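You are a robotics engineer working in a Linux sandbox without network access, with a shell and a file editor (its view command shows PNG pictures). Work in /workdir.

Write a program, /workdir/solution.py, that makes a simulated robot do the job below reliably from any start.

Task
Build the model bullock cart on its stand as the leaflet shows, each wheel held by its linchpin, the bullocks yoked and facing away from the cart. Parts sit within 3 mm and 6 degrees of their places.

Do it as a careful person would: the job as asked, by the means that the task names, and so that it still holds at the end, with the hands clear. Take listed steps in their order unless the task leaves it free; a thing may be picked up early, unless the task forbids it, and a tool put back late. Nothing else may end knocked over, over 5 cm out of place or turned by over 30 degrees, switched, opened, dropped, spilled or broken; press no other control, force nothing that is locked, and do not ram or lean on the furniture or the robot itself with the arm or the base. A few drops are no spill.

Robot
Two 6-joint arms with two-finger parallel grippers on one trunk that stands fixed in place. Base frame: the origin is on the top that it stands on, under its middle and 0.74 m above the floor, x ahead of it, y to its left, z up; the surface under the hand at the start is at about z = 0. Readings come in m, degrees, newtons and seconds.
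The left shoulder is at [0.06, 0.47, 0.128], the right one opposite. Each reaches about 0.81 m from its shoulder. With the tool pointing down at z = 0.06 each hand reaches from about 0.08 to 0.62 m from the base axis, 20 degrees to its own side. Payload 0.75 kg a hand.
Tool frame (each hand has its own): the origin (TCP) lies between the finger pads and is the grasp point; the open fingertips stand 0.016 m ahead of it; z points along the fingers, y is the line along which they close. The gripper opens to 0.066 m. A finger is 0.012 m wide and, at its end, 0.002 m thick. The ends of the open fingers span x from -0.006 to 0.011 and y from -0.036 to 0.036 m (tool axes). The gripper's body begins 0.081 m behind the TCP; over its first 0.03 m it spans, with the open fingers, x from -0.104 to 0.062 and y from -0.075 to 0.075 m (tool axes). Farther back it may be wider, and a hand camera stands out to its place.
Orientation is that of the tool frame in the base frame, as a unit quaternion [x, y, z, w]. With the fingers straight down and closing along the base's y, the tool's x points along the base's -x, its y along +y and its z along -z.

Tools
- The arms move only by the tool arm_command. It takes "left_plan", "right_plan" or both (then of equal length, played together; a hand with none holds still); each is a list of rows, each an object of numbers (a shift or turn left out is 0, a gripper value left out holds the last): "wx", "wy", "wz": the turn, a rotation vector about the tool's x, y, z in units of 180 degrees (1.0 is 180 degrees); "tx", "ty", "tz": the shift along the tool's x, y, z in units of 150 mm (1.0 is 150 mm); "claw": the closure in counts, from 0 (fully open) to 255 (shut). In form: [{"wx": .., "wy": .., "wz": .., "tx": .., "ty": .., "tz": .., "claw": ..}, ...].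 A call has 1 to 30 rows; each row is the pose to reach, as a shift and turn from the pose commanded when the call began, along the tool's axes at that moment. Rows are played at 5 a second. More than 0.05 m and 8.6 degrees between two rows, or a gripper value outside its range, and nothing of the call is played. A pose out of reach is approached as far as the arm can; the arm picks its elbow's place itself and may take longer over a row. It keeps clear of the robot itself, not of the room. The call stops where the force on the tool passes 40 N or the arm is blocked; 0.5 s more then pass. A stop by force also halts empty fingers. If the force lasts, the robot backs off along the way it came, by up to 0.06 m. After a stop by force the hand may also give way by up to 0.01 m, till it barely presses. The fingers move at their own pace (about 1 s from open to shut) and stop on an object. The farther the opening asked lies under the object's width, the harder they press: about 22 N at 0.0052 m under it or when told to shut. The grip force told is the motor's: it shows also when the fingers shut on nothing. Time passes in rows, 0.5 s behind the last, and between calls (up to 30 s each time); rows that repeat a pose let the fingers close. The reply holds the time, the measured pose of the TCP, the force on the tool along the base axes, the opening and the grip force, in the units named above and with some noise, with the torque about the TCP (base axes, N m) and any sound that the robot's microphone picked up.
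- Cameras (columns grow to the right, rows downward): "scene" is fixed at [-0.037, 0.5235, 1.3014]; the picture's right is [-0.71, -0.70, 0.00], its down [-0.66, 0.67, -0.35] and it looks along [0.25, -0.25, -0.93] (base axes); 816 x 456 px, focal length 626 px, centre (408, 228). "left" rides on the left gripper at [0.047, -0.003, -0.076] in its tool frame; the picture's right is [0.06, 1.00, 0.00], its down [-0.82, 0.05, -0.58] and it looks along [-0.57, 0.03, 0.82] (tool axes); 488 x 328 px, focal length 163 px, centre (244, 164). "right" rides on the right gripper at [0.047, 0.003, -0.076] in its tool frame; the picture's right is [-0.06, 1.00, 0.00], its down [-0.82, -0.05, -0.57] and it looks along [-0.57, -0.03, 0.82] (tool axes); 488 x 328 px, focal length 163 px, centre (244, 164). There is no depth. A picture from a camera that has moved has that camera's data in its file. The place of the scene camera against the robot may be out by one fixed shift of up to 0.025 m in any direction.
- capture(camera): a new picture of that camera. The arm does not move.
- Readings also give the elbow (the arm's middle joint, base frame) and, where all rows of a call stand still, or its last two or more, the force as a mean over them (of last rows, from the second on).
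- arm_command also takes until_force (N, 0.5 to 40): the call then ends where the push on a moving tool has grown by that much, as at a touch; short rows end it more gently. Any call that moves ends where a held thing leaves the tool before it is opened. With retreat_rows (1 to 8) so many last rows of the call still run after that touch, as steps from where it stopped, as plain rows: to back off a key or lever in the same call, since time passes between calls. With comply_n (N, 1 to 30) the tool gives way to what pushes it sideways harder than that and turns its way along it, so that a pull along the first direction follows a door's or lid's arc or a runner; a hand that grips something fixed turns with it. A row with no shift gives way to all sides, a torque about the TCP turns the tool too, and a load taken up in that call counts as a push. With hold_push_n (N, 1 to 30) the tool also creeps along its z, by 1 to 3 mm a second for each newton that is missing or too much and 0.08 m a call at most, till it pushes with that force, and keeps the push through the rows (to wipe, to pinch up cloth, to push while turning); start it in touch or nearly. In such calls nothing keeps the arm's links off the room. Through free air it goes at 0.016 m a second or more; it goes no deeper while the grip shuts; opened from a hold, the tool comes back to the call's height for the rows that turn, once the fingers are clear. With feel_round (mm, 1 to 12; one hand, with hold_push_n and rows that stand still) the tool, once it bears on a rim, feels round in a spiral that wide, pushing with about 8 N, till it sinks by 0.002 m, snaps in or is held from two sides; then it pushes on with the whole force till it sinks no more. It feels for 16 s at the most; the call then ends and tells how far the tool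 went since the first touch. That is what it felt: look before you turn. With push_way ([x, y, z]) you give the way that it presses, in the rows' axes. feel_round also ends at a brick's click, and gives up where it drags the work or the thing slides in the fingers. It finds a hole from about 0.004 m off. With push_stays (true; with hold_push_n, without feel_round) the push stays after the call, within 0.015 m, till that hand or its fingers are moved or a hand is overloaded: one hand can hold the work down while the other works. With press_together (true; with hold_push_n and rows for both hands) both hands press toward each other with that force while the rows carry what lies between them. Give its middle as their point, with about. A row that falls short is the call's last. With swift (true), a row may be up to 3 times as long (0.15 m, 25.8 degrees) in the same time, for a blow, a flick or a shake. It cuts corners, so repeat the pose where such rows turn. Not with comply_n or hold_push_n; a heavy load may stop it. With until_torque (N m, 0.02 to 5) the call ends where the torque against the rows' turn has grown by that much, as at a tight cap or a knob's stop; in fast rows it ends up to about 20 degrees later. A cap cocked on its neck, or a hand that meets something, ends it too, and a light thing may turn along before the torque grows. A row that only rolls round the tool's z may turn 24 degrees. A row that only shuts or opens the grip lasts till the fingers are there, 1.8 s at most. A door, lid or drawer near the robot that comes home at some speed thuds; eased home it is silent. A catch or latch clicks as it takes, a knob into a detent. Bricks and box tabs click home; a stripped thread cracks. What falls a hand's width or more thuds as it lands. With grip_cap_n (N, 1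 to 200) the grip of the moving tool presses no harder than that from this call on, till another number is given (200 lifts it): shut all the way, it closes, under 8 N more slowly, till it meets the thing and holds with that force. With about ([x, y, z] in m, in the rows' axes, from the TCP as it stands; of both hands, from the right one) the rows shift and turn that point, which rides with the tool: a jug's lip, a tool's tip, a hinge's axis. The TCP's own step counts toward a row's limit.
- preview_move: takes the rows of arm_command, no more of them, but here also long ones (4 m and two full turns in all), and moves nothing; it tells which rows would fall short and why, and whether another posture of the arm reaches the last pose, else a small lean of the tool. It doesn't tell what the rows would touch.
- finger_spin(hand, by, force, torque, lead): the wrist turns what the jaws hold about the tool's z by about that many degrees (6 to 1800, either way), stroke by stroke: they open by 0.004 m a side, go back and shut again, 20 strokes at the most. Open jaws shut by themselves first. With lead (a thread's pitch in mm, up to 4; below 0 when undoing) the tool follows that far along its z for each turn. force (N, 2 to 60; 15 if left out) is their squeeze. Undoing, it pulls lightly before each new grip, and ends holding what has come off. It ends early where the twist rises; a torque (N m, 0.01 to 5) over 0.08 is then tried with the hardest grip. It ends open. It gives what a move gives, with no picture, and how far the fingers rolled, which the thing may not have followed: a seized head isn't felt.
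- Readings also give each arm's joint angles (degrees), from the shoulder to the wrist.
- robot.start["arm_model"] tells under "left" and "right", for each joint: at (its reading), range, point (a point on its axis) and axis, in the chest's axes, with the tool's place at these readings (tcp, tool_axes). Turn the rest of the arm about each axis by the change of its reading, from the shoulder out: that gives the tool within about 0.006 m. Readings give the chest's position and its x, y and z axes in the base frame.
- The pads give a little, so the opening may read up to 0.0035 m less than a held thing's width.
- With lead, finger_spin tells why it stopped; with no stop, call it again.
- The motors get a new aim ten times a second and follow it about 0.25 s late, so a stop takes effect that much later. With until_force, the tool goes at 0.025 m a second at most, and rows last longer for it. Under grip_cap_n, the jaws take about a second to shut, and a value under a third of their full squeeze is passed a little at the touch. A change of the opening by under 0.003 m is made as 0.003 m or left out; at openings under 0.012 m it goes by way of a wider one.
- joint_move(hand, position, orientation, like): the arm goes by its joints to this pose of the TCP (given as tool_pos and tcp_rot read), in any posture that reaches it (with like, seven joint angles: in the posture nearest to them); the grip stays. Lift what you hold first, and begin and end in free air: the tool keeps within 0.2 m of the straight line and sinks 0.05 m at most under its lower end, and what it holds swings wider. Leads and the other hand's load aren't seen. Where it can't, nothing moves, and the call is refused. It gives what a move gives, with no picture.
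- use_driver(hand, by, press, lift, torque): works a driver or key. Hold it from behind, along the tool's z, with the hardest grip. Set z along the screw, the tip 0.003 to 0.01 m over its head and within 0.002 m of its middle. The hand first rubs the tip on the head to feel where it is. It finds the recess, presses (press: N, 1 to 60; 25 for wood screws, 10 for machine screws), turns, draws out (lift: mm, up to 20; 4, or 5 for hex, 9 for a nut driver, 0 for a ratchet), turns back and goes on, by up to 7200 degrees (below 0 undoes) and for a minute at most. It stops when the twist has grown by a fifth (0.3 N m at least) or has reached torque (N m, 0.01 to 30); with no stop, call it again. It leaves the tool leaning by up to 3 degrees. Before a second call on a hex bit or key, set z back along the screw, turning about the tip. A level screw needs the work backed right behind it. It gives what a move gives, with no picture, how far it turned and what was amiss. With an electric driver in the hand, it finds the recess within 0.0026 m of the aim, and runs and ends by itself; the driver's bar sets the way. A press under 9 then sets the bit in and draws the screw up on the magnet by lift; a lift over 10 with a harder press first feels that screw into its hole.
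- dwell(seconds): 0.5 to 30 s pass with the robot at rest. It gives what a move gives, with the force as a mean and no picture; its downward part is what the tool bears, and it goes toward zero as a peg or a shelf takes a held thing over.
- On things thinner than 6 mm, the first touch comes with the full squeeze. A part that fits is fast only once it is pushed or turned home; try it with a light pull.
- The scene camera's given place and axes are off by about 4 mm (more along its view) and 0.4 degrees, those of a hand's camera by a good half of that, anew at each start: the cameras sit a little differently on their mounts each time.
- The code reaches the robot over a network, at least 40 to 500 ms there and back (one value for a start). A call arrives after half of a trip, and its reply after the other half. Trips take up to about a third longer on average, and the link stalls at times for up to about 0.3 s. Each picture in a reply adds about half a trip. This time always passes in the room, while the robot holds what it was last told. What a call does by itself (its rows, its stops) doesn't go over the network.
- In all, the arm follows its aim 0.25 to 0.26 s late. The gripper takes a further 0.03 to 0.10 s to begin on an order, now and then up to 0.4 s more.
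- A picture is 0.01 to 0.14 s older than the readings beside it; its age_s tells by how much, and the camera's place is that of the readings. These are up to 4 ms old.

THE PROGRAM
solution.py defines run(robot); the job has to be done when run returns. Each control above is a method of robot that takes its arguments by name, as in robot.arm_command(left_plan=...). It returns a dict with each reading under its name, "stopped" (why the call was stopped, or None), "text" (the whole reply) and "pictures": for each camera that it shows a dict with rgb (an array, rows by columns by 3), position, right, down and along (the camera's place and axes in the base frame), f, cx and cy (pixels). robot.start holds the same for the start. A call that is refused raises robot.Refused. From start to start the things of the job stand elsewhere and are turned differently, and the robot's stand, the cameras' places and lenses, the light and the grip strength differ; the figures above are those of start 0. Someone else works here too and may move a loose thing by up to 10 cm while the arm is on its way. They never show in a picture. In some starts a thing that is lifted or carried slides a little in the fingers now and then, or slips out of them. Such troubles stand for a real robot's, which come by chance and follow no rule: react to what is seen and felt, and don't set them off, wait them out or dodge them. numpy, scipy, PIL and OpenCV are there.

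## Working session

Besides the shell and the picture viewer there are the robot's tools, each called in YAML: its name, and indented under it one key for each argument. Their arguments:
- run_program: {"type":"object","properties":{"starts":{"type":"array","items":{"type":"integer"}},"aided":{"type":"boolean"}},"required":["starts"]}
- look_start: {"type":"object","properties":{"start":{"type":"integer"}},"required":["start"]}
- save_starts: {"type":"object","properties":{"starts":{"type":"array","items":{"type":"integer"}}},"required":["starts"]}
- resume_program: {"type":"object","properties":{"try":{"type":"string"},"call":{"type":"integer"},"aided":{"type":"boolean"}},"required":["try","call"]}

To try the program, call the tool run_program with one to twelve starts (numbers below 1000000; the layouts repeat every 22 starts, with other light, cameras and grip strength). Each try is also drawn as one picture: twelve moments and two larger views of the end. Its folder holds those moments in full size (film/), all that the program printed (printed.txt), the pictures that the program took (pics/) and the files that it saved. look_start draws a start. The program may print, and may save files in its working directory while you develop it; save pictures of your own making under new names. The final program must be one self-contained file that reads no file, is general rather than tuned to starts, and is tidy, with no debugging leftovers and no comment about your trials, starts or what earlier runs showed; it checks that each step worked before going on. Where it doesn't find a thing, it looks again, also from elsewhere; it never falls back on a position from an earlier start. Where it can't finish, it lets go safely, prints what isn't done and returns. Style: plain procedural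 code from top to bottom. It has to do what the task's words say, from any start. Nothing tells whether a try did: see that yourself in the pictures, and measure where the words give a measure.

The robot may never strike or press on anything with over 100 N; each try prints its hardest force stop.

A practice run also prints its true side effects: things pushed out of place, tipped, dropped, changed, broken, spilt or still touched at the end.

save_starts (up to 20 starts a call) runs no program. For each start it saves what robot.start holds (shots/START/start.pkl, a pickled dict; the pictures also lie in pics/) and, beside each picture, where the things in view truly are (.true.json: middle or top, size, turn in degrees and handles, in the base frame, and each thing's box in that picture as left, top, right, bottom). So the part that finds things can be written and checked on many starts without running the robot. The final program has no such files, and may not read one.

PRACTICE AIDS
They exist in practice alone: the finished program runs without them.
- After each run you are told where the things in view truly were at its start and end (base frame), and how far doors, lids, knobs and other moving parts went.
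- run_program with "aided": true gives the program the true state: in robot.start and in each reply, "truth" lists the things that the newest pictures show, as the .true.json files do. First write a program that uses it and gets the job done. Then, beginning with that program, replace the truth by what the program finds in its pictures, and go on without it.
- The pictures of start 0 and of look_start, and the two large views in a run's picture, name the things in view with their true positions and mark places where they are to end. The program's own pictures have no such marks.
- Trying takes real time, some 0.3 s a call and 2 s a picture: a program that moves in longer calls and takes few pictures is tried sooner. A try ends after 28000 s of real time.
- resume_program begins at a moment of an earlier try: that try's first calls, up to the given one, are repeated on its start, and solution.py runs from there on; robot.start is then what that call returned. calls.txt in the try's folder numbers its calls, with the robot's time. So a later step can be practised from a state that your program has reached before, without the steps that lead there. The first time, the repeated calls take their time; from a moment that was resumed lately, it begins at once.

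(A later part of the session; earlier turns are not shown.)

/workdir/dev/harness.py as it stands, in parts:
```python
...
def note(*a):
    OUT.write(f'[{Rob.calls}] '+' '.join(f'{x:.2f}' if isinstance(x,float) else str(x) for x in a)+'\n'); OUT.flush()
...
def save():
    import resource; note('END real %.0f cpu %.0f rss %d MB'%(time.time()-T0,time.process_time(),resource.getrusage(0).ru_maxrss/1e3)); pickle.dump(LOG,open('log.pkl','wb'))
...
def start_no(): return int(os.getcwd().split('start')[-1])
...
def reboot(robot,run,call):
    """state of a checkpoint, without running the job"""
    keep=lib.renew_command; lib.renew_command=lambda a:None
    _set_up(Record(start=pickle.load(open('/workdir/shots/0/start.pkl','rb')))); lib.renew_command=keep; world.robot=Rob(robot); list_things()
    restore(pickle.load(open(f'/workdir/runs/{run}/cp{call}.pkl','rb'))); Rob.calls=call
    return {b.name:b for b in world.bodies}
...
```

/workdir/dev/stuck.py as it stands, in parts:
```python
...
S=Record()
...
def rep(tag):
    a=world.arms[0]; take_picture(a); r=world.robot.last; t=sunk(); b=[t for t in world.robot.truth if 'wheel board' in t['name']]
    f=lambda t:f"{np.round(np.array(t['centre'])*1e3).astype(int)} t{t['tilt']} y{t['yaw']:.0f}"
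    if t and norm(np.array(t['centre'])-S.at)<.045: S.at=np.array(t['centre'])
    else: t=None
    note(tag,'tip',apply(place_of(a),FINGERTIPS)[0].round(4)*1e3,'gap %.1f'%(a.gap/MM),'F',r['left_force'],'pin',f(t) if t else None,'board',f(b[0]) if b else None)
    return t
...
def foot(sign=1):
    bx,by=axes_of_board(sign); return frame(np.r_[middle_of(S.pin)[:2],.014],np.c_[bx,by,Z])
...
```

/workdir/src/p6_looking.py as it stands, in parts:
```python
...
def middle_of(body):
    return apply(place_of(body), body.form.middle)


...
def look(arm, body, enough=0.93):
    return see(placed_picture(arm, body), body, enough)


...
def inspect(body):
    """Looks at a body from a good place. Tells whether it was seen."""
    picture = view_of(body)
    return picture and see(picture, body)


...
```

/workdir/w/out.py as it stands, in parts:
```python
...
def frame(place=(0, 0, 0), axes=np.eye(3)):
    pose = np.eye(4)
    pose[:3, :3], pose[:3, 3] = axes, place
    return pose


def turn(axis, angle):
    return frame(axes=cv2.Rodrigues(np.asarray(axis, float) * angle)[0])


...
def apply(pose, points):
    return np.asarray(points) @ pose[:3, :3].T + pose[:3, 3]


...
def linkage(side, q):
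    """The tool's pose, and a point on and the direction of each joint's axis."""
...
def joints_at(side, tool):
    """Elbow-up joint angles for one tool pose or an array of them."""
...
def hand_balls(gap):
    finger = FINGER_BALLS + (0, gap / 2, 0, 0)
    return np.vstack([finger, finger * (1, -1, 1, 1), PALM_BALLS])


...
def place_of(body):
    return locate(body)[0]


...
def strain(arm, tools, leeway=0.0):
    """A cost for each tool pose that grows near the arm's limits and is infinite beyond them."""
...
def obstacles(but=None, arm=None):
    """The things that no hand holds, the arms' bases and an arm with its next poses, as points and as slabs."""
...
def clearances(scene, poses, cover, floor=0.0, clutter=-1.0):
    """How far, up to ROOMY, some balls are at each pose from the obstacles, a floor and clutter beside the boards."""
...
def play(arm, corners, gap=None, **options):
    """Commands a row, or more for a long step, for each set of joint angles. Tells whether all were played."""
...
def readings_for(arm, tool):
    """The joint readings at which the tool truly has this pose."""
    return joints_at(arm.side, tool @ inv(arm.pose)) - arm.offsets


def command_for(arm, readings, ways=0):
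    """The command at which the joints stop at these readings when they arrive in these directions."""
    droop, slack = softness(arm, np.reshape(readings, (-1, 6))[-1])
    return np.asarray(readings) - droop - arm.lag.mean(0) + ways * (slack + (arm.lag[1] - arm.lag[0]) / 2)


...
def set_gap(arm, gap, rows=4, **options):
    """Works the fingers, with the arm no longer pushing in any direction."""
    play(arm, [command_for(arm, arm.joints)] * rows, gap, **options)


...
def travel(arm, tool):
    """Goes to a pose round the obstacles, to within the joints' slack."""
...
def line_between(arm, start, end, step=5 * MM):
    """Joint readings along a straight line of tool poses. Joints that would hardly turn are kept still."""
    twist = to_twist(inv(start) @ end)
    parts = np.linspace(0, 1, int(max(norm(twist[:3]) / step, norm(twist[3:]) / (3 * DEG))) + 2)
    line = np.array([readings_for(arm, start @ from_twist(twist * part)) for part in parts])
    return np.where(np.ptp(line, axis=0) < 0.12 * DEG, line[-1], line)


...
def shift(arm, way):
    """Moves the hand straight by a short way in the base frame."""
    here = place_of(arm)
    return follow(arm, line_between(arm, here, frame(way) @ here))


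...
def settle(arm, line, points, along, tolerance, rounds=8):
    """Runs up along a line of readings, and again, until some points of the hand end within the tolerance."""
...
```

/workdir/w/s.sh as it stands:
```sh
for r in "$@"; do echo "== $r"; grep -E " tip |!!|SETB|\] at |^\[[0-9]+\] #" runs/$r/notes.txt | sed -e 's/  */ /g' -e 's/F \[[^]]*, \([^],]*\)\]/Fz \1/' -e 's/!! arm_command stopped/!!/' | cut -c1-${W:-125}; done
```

run_program:
  starts: [1,8,14,17,21]
  aided: true

```text
start 1: the program ran to its end; ended at 229 s after 131 calls; force stops 0; side effects: none; picture: runs/042_start1/film.png
truly, at the start (base frame, m): cart stand middle [0.306, 0.19, 0.04], turned -95.0 degrees; cart wheel middle [0.405, 0.525, 0.044], turned 0.0 degrees; brass linchpin middle [0.215, 0.528, 0.023], turned -164.0 degrees; cart side rail middle [0.396, -0.107, 0.026], turned -94.0 degrees; cart wheel middle [0.405, 0.45, 0.044], turned 0.0 degrees; brass linchpin middle [0.194, 0.403, 0.006], turned -180.0 degrees; cart side rail middle [0.392, -0.162, 0.026], turned -94.0 degrees; white toy bullock middle [0.394, 0.37, 0.047], turned -90.0 degrees; black toy bullock middle [0.399, -0.047, 0.047], turned -94.0 degrees; cart bed middle [0.339, 0.022, 0.035], turned -94.0 degrees; cart yoke middle [0.246, -0.102, 0.027], turned -94.0 degrees; green peg doll middle [0.219, 0.594, 0.021], turned -124.0 degrees; cart body board middle [0.329, -0.057, 0.011], turned -94.0 degrees; green cloth middle [0.388, -0.278, 0.024], its own corners [[0.388, -0.267, 0.001], [0.304, -0.326, 0.002], [0.439, -0.246, 0.033], [0.515, -0.295, 0.001]], 17% lying open; cart leaflet middle [0.603, 0.222, 0.133], turned -92.0 degrees; cart wheel board middle [0.345, 0.45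, 0.007], turned -90.0 degrees
truly, at the end (base frame, m): cart stand middle [0.306, 0.19, 0.04], turned -95.0 degrees; cart wheel middle [0.375, 0.228, 0.057], turned 175.0 degrees; brass linchpin middle [0.215, 0.528, 0.022], turned -164.0 degrees; cart side rail middle [0.396, -0.107, 0.026], turned -94.0 degrees; cart wheel middle [0.367, 0.139, 0.057], turned -5.0 degrees; brass linchpin middle [0.194, 0.403, 0.006], turned -180.0 degrees; cart side rail middle [0.392, -0.162, 0.026], turned -94.0 degrees; white toy bullock middle [0.394, 0.37, 0.047], turned -90.0 degrees; black toy bullock middle [0.399, -0.047, 0.047], turned -94.0 degrees; cart bed middle [0.339, 0.022, 0.035], turned -94.0 degrees; cart yoke middle [0.246, -0.102, 0.027], turned -94.0 degrees; green peg doll middle [0.219, 0.594, 0.021], turned -124.0 degrees; yellow plug middle [0.259, -0.434, 0.02], turned -90.0 degrees; yellow plug middle [0.259, -0.392, 0.02], turned -90.0 degrees; green plug middle [0.259, -0.476, 0.02], turned -90.0 degrees; cart leaflet middle [0.603, 0.222, 0.133], turned -92.0 degrees

start 8: the program ran to its end; ended at 264 s after 131 calls; force stops 0; side effects: none; picture: runs/042_start8/film.png
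truly, at the start (base frame, m): cart stand middle [0.313, 0.203, 0.04], turned -95.0 degrees; cart wheel middle [0.397, 0.523, 0.044], turned 1.0 degrees; brass linchpin middle [0.31, 0.524, 0.02], turned -15.0 degrees; cart side rail middle [0.4, -0.089, 0.026], turned -84.0 degrees; cart wheel middle [0.399, 0.448, 0.044], turned 1.0 degrees; brass linchpin middle [0.258, 0.465, 0.023], turned -89.0 degrees; cart side rail middle [0.406, -0.144, 0.026], turned -84.0 degrees; white toy bullock middle [0.39, 0.368, 0.047], turned -89.0 degrees; black toy bullock middle [0.393, -0.03, 0.047], turned -84.0 degrees; cart bed middle [0.322, 0.028, 0.035], turned -84.0 degrees; cart yoke middle [0.252, -0.11, 0.027], turned -84.0 degrees; green peg doll middle [0.382, 0.611, 0.021], turned -102.0 degrees; cart body board middle [0.326, -0.052, 0.011], turned -84.0 degrees; green cloth middle [0.388, -0.278, 0.024], its own corners [[0.388, -0.267, 0.001], [0.304, -0.326, 0.002], [0.439, -0.246, 0.033], [0.515, -0.295, 0.001]], 17% lying open; cart leaflet middle [0.603, 0.141, 0.133], turned -90.0 degrees; cart wheel board middle [0.339, 0.447, 0.007], turned -89.0 degrees
truly, at the end (base frame, m): cart stand middle [0.313, 0.203, 0.04], turned -95.0 degrees; cart wheel middle [0.373, 0.153, 0.057], turned -5.0 degrees; cart side rail middle [0.4, -0.089, 0.026], turned -84.0 degrees; cart wheel middle [0.382, 0.241, 0.057], turned 174.0 degrees; cart side rail middle [0.406, -0.144, 0.026], turned -84.0 degrees; white toy bullock middle [0.39, 0.368, 0.047], turned -89.0 degrees; black toy bullock middle [0.393, -0.03, 0.047], turned -84.0 degrees; cart bed middle [0.322, 0.028, 0.035], turned -84.0 degrees; cart yoke middle [0.252, -0.11, 0.027], turned -84.0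 degrees; green peg doll middle [0.382, 0.611, 0.021], turned -102.0 degrees; yellow plug middle [0.259, -0.434, 0.02], turned -90.0 degrees; yellow plug middle [0.259, -0.392, 0.02], turned -90.0 degrees; green plug middle [0.259, -0.476, 0.02], turned -90.0 degrees; green plug middle [0.259, -0.518, 0.02], turned -90.0 degrees; cart wheel board middle [0.339, 0.447, 0.007], turned -89.0 degrees; yellow lead middle [0.381, -0.413, 0.016]

start 14: the program ran to its end; ended at 237 s after 133 calls; force stops 0; side effects: none; picture: runs/042_start14/film.png
truly, at the start (base frame, m): cart stand middle [0.327, 0.197, 0.04], turned -91.0 degrees; cart wheel middle [0.393, 0.521, 0.044], turned 1.0 degrees; brass linchpin middle [0.236, 0.608, 0.006], turned -137.0 degrees; cart side rail middle [0.403, -0.085, 0.026], turned -88.0 degrees; cart wheel middle [0.394, 0.446, 0.044], turned 1.0 degrees; brass linchpin middle [0.217, 0.465, 0.02], turned 97.0 degrees; cart side rail middle [0.406, -0.14, 0.026], turned -88.0 degrees; white toy bullock middle [0.384, 0.366, 0.047], turned -89.0 degrees; black toy bullock middle [0.401, -0.025, 0.047], turned -88.0 degrees; cart bed middle [0.333, 0.037, 0.035], turned -88.0 degrees; cart yoke middle [0.254, -0.096, 0.027], turned -88.0 degrees; green peg doll middle [0.254, 0.395, 0.025], turned -89.0 degrees; cart body board middle [0.332, -0.043, 0.011], turned -88.0 degrees; green cloth middle [0.388, -0.278, 0.024], its own corners [[0.388, -0.267, 0.001], [0.304, -0.326, 0.002], [0.439, -0.246, 0.033], [0.515, -0.295, 0.001]], 17% lying open; cart leaflet middle [0.61, 0.19, 0.133], turned -90.0 degrees; cart wheel board middle [0.334, 0.445, 0.007], turned -89.0 degrees
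truly, at the end (base frame, m): cart stand middle [0.327, 0.197, 0.04], turned -91.0 degrees; cart wheel middle [0.393, 0.241, 0.057], turned 178.0 degrees; brass linchpin middle [0.236, 0.608, 0.006], turned -137.0 degrees; cart wheel middle [0.392, 0.152, 0.057], turned 179.0 degrees; brass linchpin middle [0.218, 0.465, 0.02], turned 97.0 degrees; cart side rail middle [0.406, -0.14, 0.026], turned -88.0 degrees; white toy bullock middle [0.384, 0.366, 0.047], turned -89.0 degrees; black toy bullock middle [0.401, -0.025, 0.047], turned -88.0 degrees; cart bed middle [0.333, 0.037, 0.035], turned -88.0 degrees; cart yoke middle [0.254, -0.096, 0.027], turned -88.0 degrees; green peg doll middle [0.254, 0.395, 0.025], turned -89.0 degrees; cart leaflet middle [0.61, 0.19, 0.133], turned -90.0 degrees; cart wheel board middle [0.334, 0.445, 0.007], turned -89.0 degrees; cart body board middle [0.332, -0.043, 0.011], turned -88.0 degrees

start 17: the program ran to its end; ended at 264 s after 134 calls; force stops 0; side effects: none; picture: runs/042_start17/film.png
truly, at the start (base frame, m): cart stand middle [0.333, 0.206, 0.04], turned -90.0 degrees; cart wheel middle [0.374, 0.514, 0.044], turned -3.0 degrees; brass linchpin middle [0.206, 0.532, 0.02], turned -178.0 degrees; cart side rail middle [0.4, -0.084, 0.026], turned -93.0 degrees; cart wheel middle [0.369, 0.44, 0.044], turned -3.0 degrees; brass linchpin middle [0.245, 0.397, 0.02], turned 134.0 degrees; cart side rail middle [0.396, -0.139, 0.026], turned -93.0 degrees; white toy bullock middle [0.354, 0.36, 0.047], turned -93.0 degrees; black toy bullock middle [0.402, -0.024, 0.047], turned -93.0 degrees; cart bed middle [0.341, 0.045, 0.035], turned -93.0 degrees; cart yoke middle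 [0.25, -0.08, 0.027], turned -93.0 degrees; green peg doll middle [0.363, 0.65, 0.021], turned -80.0 degrees; cart body board middle [0.332, -0.035, 0.011], turned -93.0 degrees; green cloth middle [0.388, -0.278, 0.024], its own corners [[0.387, -0.268, 0.001], [0.304, -0.326, 0.002], [0.439, -0.246, 0.033], [0.515, -0.295, 0.001]], 17% lying open; cart leaflet middle [0.603, 0.252, 0.133], turned -89.0 degrees; cart wheel board middle [0.309, 0.444, 0.007], turned -94.0 degrees
truly, at the end (base frame, m): cart stand middle [0.333, 0.206, 0.04], turned -90.0 degrees; cart wheel middle [0.398, 0.162, 0.057], turned -180.0 degrees; brass linchpin middle [0.206, 0.532, 0.02], turned -178.0 degrees; cart side rail middle [0.4, -0.084, 0.026], turned -93.0 degrees; cart wheel middle [0.398, 0.251, 0.057], turned -3.0 degrees; brass linchpin middle [0.245, 0.396, 0.02], turned 134.0 degrees; cart side rail middle [0.396, -0.139, 0.026], turned -93.0 degrees; white toy bullock middle [0.354, 0.36, 0.047], turned -93.0 degrees; black toy bullock middle [0.402, -0.024, 0.047], turned -93.0 degrees; cart bed middle [0.341, 0.045, 0.035], turned -93.0 degrees; green peg doll middle [0.363, 0.65, 0.021], turned -80.0 degrees; cart leaflet middle [0.603, 0.252, 0.133], turned -89.0 degrees; cart wheel board middle [0.309, 0.443, 0.007], turned -94.0 degrees; cart body board middle [0.332, -0.035, 0.011], turned -93.0 degrees

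start 21: the program ran to its end; ended at 277 s after 142 calls; force stops 0; side effects: none; picture: runs/042_start21/film.png
truly, at the start (base frame, m): cart stand middle [0.306, 0.183, 0.04], turned -90.0 degrees; cart wheel middle [0.405, 0.525, 0.044], turned 0.0 degrees; brass linchpin middle [0.221, 0.52, 0.02], turned 51.0 degrees; cart side rail middle [0.377, -0.121, 0.026], turned -92.0 degrees; cart wheel middle [0.405, 0.45, 0.044], turned 0.0 degrees; brass linchpin middle [0.193, 0.476, 0.006], turned -12.0 degrees; cart side rail middle [0.374, -0.176, 0.026], turned -92.0 degrees; white toy bullock middle [0.394, 0.37, 0.047], turned -90.0 degrees; black toy bullock middle [0.378, -0.062, 0.047], turned -92.0 degrees; cart bed middle [0.316, 0.006, 0.035], turned -92.0 degrees; cart yoke middle [0.227, -0.12, 0.027], turned -92.0 degrees; green peg doll middle [0.251, 0.627, 0.021], turned -111.0 degrees; cart body board middle [0.309, -0.074, 0.011], turned -92.0 degrees; green cloth middle [0.388, -0.278, 0.024], its own corners [[0.388, -0.267, 0.001], [0.304, -0.326, 0.002], [0.439, -0.246, 0.033], [0.515, -0.295, 0.001]], 17% lying open; cart leaflet middle [0.605, 0.209, 0.133], turned -90.0 degrees; yellow plug middle [0.259, -0.392, 0.02], turned -90.0 degrees
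truly, at the end (base frame, m): cart stand middle [0.308, 0.18, 0.04], turned -91.0 degrees; cart wheel middle [0.374, 0.223, 0.057], turned 179.0 degrees; brass linchpin middle [0.221, 0.52, 0.02], turned 51.0 degrees; cart side rail middle [0.377, -0.121, 0.026], turned -92.0 degrees; cart wheel middle [0.372, 0.135, 0.057], turned 179.0 degrees; brass linchpin middle [0.193, 0.476, 0.006], turned -12.0 degrees; cart side rail middle [0.374, -0.176, 0.026], turned -92.0 degrees; white toy bullock middle [0.394, 0.37, 0.047], turned -90.0 degrees; black toy bullock middle [0.378, -0.062, 0.047], turned -92.0 degrees; cart bed middle [0.316, 0.006, 0.035], turned -92.0 degrees; cart yoke middle [0.227, -0.12, 0.027], turned -92.0 degrees; green peg doll middle [0.251, 0.627, 0.021], turned -111.0 degrees; yellow plug middle [0.259, -0.434, 0.02], turned -90.0 degrees; yellow plug middle [0.259, -0.392, 0.02], turned -90.0 degrees; green plug middle [0.259, -0.476, 0.02], turned -90.0 degrees; green plug middle [0.259, -0.518, 0.02], turned -90.0 degrees
[124] miss right wheel 23.21
```

```bash
cd /workdir; cat >> dev/stuck.py <<'EOF'
CP={1:131,8:131,14:133,17:134,21:142}; AT={1:(215,528),8:(310,524),14:(217,465),17:(206,532),21:(221,520)}
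def again(robot,at=None):
    n=start_no(); reboot(robot,f'042_start{n}',CP[n]); S.at=np.r_[at or AT[n],20]*MM
    S.pin=min([p for p in world.parts if p.form is PIN],key=lambda p:norm(middle_of(p)-S.at))
    S.board=min(world.landmarks[1:],key=lambda b:norm(middle_of(b)-S.at)); world.landmarks[1:]=sorted(world.landmarks[1:],key=lambda b:b is not S.board)
    inspect(S.pin)
def press_offset(arm,q,point,force):
    tool,points,directions=linkage(arm.side,q); levers=(np.cross(apply(tool,point)-points,-Z)*directions).sum(1)
    return levers*(0,1.97,1.46,5.3,2.4,0)*DEG*force/15
FACES={'outer+':(np.c_[Y,X,-Z],(3.7,.8,15.7),26),'outer-':(np.c_[-Y,-X,-Z],(3.7,-.8,15.7),26),'near':(np.c_[-X,Y,-Z],(-1.4,0,15.7),20),'far':(np.c_[X,-Y,-Z],(8.9,0,15.7),11)}
def lever(face,sign,d,force,start,end,step=4):
    a=world.arms[0]; pin=S.pin; R,pivot,flare=FACES[face]; pivot=np.array(pivot)*MM
    def T(lean,up=0): return F@frame(np.array([-d,0,up])*MM)@turn(Y,lean*DEG)@frame(np.zeros(3),R)@frame(-pivot)
    F=foot(sign); note('#strain',[strain(a,T(l)).round(1) for l in (start,(start+end)/2,end)],'clear',[(clearances(obstacles(pin),T(l,1),hand_balls(0)[30:]).min()/MM).round(1) for l in (start,end)],joints_at('left',T(end))/DEG)
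    set_gap(a,.002); travel(a,T(start,35)); look(a,pin); F=foot(sign)
    settle(a,line_between(a,T(start,30),T(start,4)),FINGERTIPS,1,.7*MM,4); look(a,pin); F=foot(sign); rep('before')
    up=0; last=a.joints
    for k,lean in enumerate([start]*2+list(np.arange(start+step,end+.1,step))):
        q=readings_for(a,T(lean,up)); ways=np.sign(q-last)*(abs(q-last)>.002); last=q
        c=command_for(a,q,ways*(k>1))+press_offset(a,q,pivot,force)
        ok=play(a,[c,c]); at=apply(inv(F)@place_of(a),pivot)/MM; up=at[2]
        t=rep(f'{lean:.0f} piv {at.round(1)}')
        if not t or t['tilt']>80: break
    shift(a,Z*.04); set_gap(a,.04); rep('off')
EOF
cat > solution.py <<'EOF'
import sys; sys.path.insert(0,'/workdir/dev')
from stuck import *
def run(robot):
  try:
    again(robot); lever('outer+',1,15,15,-8,40)
  finally: save()
EOF
sed -i 's/^    note(tag,.tip.,apply(place_of(a),FINGERTIPS)\[0\].round(4)\*1e3,/    note(tag,"tip",/' dev/stuck.py; grep -n "note(tag" dev/stuck.py | cut -c1-200
```

```text
11:    note(tag,"tip",'gap %.1f'%(a.gap/MM),'F',r['left_force'],'pin',f(t) if t else None,'board',f(b[0]) if b else None)
```

resume_program:
  try: "042_start8"
  call: 131
  aided: true

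```text
start 8: the program ran to its end; ended at 301 s after 27 calls; force stops 0; side effects: none; picture: runs/043_start8/film.png
truly, at the start (base frame, m): cart stand middle [0.313, 0.203, 0.04], turned -95.0 degrees; cart wheel middle [0.397, 0.523, 0.044], turned 1.0 degrees; brass linchpin middle [0.31, 0.524, 0.02], turned -15.0 degrees; cart side rail middle [0.4, -0.089, 0.026], turned -84.0 degrees; cart wheel middle [0.399, 0.448, 0.044], turned 1.0 degrees; brass linchpin middle [0.258, 0.465, 0.023], turned -89.0 degrees; cart side rail middle [0.406, -0.144, 0.026], turned -84.0 degrees; white toy bullock middle [0.39, 0.368, 0.047], turned -89.0 degrees; black toy bullock middle [0.393, -0.03, 0.047], turned -84.0 degrees; cart bed middle [0.322, 0.028, 0.035], turned -84.0 degrees; cart yoke middle [0.252, -0.11, 0.027], turned -84.0 degrees; green peg doll middle [0.382, 0.611, 0.021], turned -102.0 degrees; cart body board middle [0.326, -0.052, 0.011], turned -84.0 degrees; green cloth middle [0.388, -0.278, 0.024], its own corners [[0.388, -0.267, 0.001], [0.304, -0.326, 0.002], [0.439, -0.246, 0.033], [0.515, -0.295, 0.001]], 17% lying open; cart leaflet middle [0.603, 0.141, 0.133], turned -90.0 degrees; cart wheel board middle [0.339, 0.447, 0.007], turned -89.0 degrees
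truly, at the end (base frame, m): cart stand middle [0.313, 0.203, 0.04], turned -95.0 degrees; cart wheel middle [0.373, 0.153, 0.057], turned -5.0 degrees; brass linchpin middle [0.313, 0.524, 0.02], turned -30.0 degrees; cart side rail middle [0.4, -0.089, 0.026], turned -84.0 degrees; cart wheel middle [0.382, 0.241, 0.057], turned 174.0 degrees; brass linchpin middle [0.258, 0.465, 0.023], turned -89.0 degrees; cart side rail middle [0.406, -0.144, 0.026], turned -84.0 degrees; white toy bullock middle [0.39, 0.368, 0.047], turned -89.0 degrees; black toy bullock middle [0.393, -0.03, 0.047], turned -84.0 degrees; cart bed middle [0.322, 0.028, 0.035], turned -84.0 degrees; cart yoke middle [0.252, -0.11, 0.027], turned -84.0 degrees; cart wheel board middle [0.339, 0.447, 0.007], turned -89.0 degrees; yellow plug middle [0.259, -0.434, 0.02], turned -90.0 degrees; yellow plug middle [0.259, -0.392, 0.02], turned -90.0 degrees; green plug middle [0.259, -0.476, 0.02], turned -90.0 degrees; white plug middle [0.259, 0.704, 0.02], turned -90.0 degrees
```

```bash
cd /workdir; W=150 sh w/s.sh $(ls runs | grep -v rp | tail -1)
```

```text
== 043_start8
[133] #strain [np.float64(0.0), np.float64(0.0), np.float64(0.0)] clear [np.float64(1.3), np.float64(1.7)] [ 7.01 22.4 20.19 4.49 87.22 95.14]
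[139] before tip gap 2.7 Fz 5.4 pin [311 524 20] t1 y-15 board [339 447 7] t0 y-89
[141] -8 piv [-15.7 -0.7 -0.3] tip gap 2.7 Fz 7.2 pin [311 524 20] t1 y-15 board [339 447 7] t0 y-89
[143] -8 piv [-15.6 -0.8 -0.4] tip gap 2.9 Fz 8.9 pin [311 524 20] t1 y-15 board [339 447 7] t0 y-89
[145] -4 piv [-15.6 -0.8 -0.7] tip gap 2.7 Fz 6.5 pin [311 524 20] t0 y-15 board [339 447 7] t0 y-89
[147] 0 piv [-15.6 -0.7 -1.1] tip gap 2.9 Fz 9.0 pin [311 523 19] t7 y-29 board [339 447 7] t0 y-89
[149] 4 piv [-15.8 0.7 -0.9] tip gap 2.1 Fz 13.1 pin [311 524 20] t6 y-28 board [339 447 7] t0 y-89
[151] 8 piv [-16.6 0.6 -1.1] tip gap 1.7 Fz 12.6 pin [312 524 20] t8 y-28 board [339 447 7] t0 y-89
[153] 12 piv [-16.7 0.9 -1. ] tip gap 1.7 Fz 13.4 pin [312 524 20] t13 y-28 board [339 447 7] t0 y-89
[155] 16 piv [-17.3 1.5 -0.8] tip gap 1.7 Fz 10.8 pin None board [339 447 7] t0 y-89
[158] off tip gap 39.7 Fz -0.5 pin [313 525 20] t19 y-29 board [339 447 7] t0 y-89
```

```bash
cd /workdir && cat solution.py && cat dev/stuck.py && wc -l src/*
```

```text
import sys; sys.path.insert(0,'/workdir/dev')
from stuck import *
def run(robot):
  try:
    again(robot); lever('outer+',1,15,15,-8,40)
  finally: save()
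from harness import *
S=Record()
def sunk():
    T=[t for t in world.robot.truth if 'linchpin' in t['name']]
    return min(T,key=lambda t:norm(np.array(t['centre'])-S.at),default=None)
def rep(tag):
    a=world.arms[0]; take_picture(a); r=world.robot.last; t=sunk(); b=[t for t in world.robot.truth if 'wheel board' in t['name']]
    f=lambda t:f"{np.round(np.array(t['centre'])*1e3).astype(int)} t{t['tilt']} y{t['yaw']:.0f}"
    if t and norm(np.array(t['centre'])-S.at)<.045: S.at=np.array(t['centre'])
    else: t=None
    note(tag,"tip",'gap %.1f'%(a.gap/MM),'F',r['left_force'],'pin',f(t) if t else None,'board',f(b[0]) if b else None)
    return t
def begin(robot):
    B=quick(robot)
    pins=[p for p in world.parts if p.form is PIN and p.known and place_of(p)[2,2]>.9]
    S.pin=max(pins,key=lambda p:middle_of(p)[1]); S.at=middle_of(S.pin); inspect(S.pin); checkpoint('begun'); return S.pin
def refresh():
    """put the pin and the board where they truly are, then look"""
    a=world.arms[0]; pin=S.pin
    if a.held: a.held=None
    rep('refresh'); t=sunk(); put(pin,frame(np.array(t['centre'])-.0185*Z),spread(1.5,.5))
    for t in world.robot.truth:
        if 'wheel board' in t['name']: put(world.landmarks[1],truth_pose(t),spread((1.5,1.5,.3),(.05,.05,.7)))
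        if t['name'] in('cart wheel','white toy bullock'):
            b=min(world.parts,key=lambda b:norm(middle_of(b)-t['centre']))
            if b.known: put(b,truth_pose(t),spread(1.5,1.5))
    inspect(pin)
def hover(point,closing,toward,lean,depth,width=11.5,spare=10):
    a=world.arms[0]; pin=S.pin; base=frame(place_of(pin)[:3,3])
    G=grips(point,closing,toward,width,[lean],depth,0,spare)
    g=min(G,key=lambda g:strain(a,base@g.tool)); return grip_like(g,tool=inv(place_of(pin))@base@g.tool)
def go(tools,**kw):
    a=world.arms[0]; path=[command_for(a,readings_for(a,t)) for t in tools]; return play(a,path+path[-1:],**kw)
def about(c,axis,deg): return frame(c)@turn(axis,deg*DEG)@frame(-c)
def leave():
    a=world.arms[0]; set_gap(a,.03); a.held=None; attach(S.pin,None); shift(a,Z*.04)
def axes_of_board(sign=1):
    bx=place_of(world.landmarks[1])[:3,0]; bx=bx*np.sign(bx[0])*sign; return bx,np.cross(Z,bx)
def foot(sign=1):
    bx,by=axes_of_board(sign); return frame(np.r_[middle_of(S.pin)[:2],.014],np.c_[bx,by,Z])
def best(tools,gap,way=Z*.028):
    a=world.arms[0]; c=reach_costs(a,obstacles(),np.array(tools),gap,way); note('costs',np.sort(c)[:4]); assert np.isfinite(c.min()); return tools[c.argmin()]
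def reach(rel,gap,way=Z*.028):
    """bring the open hand to a pose given in the frame of the pin's foot"""
    a=world.arms[0]; pin=S.pin; T=lambda o:frame(way*o)@foot()@rel
    set_gap(a,gap); travel(a,T(1.3)); look(a,pin); settle(a,line_between(a,T(1.3),T(.8)),FINGERTIPS,.6,1.5*MM,3); look(a,pin)
    for _ in range(3):
        line=line_between(a,T(.9),T(0))
        if off_line(a,line,FINGERTIPS,.8)<.9*MM: break
        settle(a,line,FINGERTIPS,.8,.7*MM,5); look(a,pin)
    note('at',to_twist(inv(T(0))@place_of(a))*U6,place_of(a)[:3,:3].T.ravel())
def choose(rels,gap,way=Z*.028):
    a=world.arms[0]; c=reach_costs(a,obstacles(),foot()@np.array(rels),gap,way); note('costs',np.sort(c)[:4]); return rels[c.argmin()]
def wait(s): r=world.robot.dwell(seconds=s); take_readings(r)
CP={1:131,8:131,14:133,17:134,21:142}; AT={1:(215,528),8:(310,524),14:(217,465),17:(206,532),21:(221,520)}
def again(robot,at=None):
    n=start_no(); reboot(robot,f'042_start{n}',CP[n]); S.at=np.r_[at or AT[n],20]*MM
    S.pin=min([p for p in world.parts if p.form is PIN],key=lambda p:norm(middle_of(p)-S.at))
    S.board=min(world.landmarks[1:],key=lambda b:norm(middle_of(b)-S.at)); world.landmarks[1:]=sorted(world.landmarks[1:],key=lambda b:b is not S.board)
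    inspect(S.pin)
def press_offset(arm,q,point,force):
    tool,points,directions=linkage(arm.side,q); levers=(np.cross(apply(tool,point)-points,-Z)*directions).sum(1)
    return levers*(0,1.97,1.46,5.3,2.4,0)*DEG*force/15
FACES={'outer+':(np.c_[Y,X,-Z],(3.7,.8,15.7),26),'outer-':(np.c_[-Y,-X,-Z],(3.7,-.8,15.7),26),'near':(np.c_[-X,Y,-Z],(-1.4,0,15.7),20),'far':(np.c_[X,-Y,-Z],(8.9,0,15.7),11)}
def lever(face,sign,d,force,start,end,step=4):
    a=world.arms[0]; pin=S.pin; R,pivot,flare=FACES[face]; pivot=np.array(pivot)*MM
    def T(lean,up=0): return F@frame(np.array([-d,0,up])*MM)@turn(Y,lean*DEG)@frame(np.zeros(3),R)@frame(-pivot)
    F=foot(sign); note('#strain',[strain(a,T(l)).round(1) for l in (start,(start+end)/2,end)],'clear',[(clearances(obstacles(pin),T(l,1),hand_balls(0)[30:]).min()/MM).round(1) for l in (start,end)],joints_at('left',T(end))/DEG)
    set_gap(a,.002); travel(a,T(start,35)); look(a,pin); F=foot(sign)
    settle(a,line_between(a,T(start,30),T(start,4)),FINGERTIPS,1,.7*MM,4); look(a,pin); F=foot(sign); rep('before')
    up=0; last=a.joints
    for k,lean in enumerate([start]*2+list(np.arange(start+step,end+.1,step))):
        q=readings_for(a,T(lean,up)); ways=np.sign(q-last)*(abs(q-last)>.002); last=q
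        c=command_for(a,q,ways*(k>1))+press_offset(a,q,pivot,force)
        ok=play(a,[c,c]); at=apply(inv(F)@place_of(a),pivot)/MM; up=at[2]
        t=rep(f'{lean:.0f} piv {at.round(1)}')
        if not t or t['tilt']>80: break
    shift(a,Z*.04); set_gap(a,.04); rep('off')
     6 src/head.txt
   197 src/p1_geometry.py
   117 src/p2_shapes.py
   266 src/p3_edges.py
   140 src/p4_filter.py
   316 src/p5_motion.py
   208 src/p6_looking.py
   258 src/p6x_search.py
   304 src/p7_planning.py
   274 src/p8_actions.py
    68 src/p8x_pins.py
    83 src/p9_job.py
  2237 total
```

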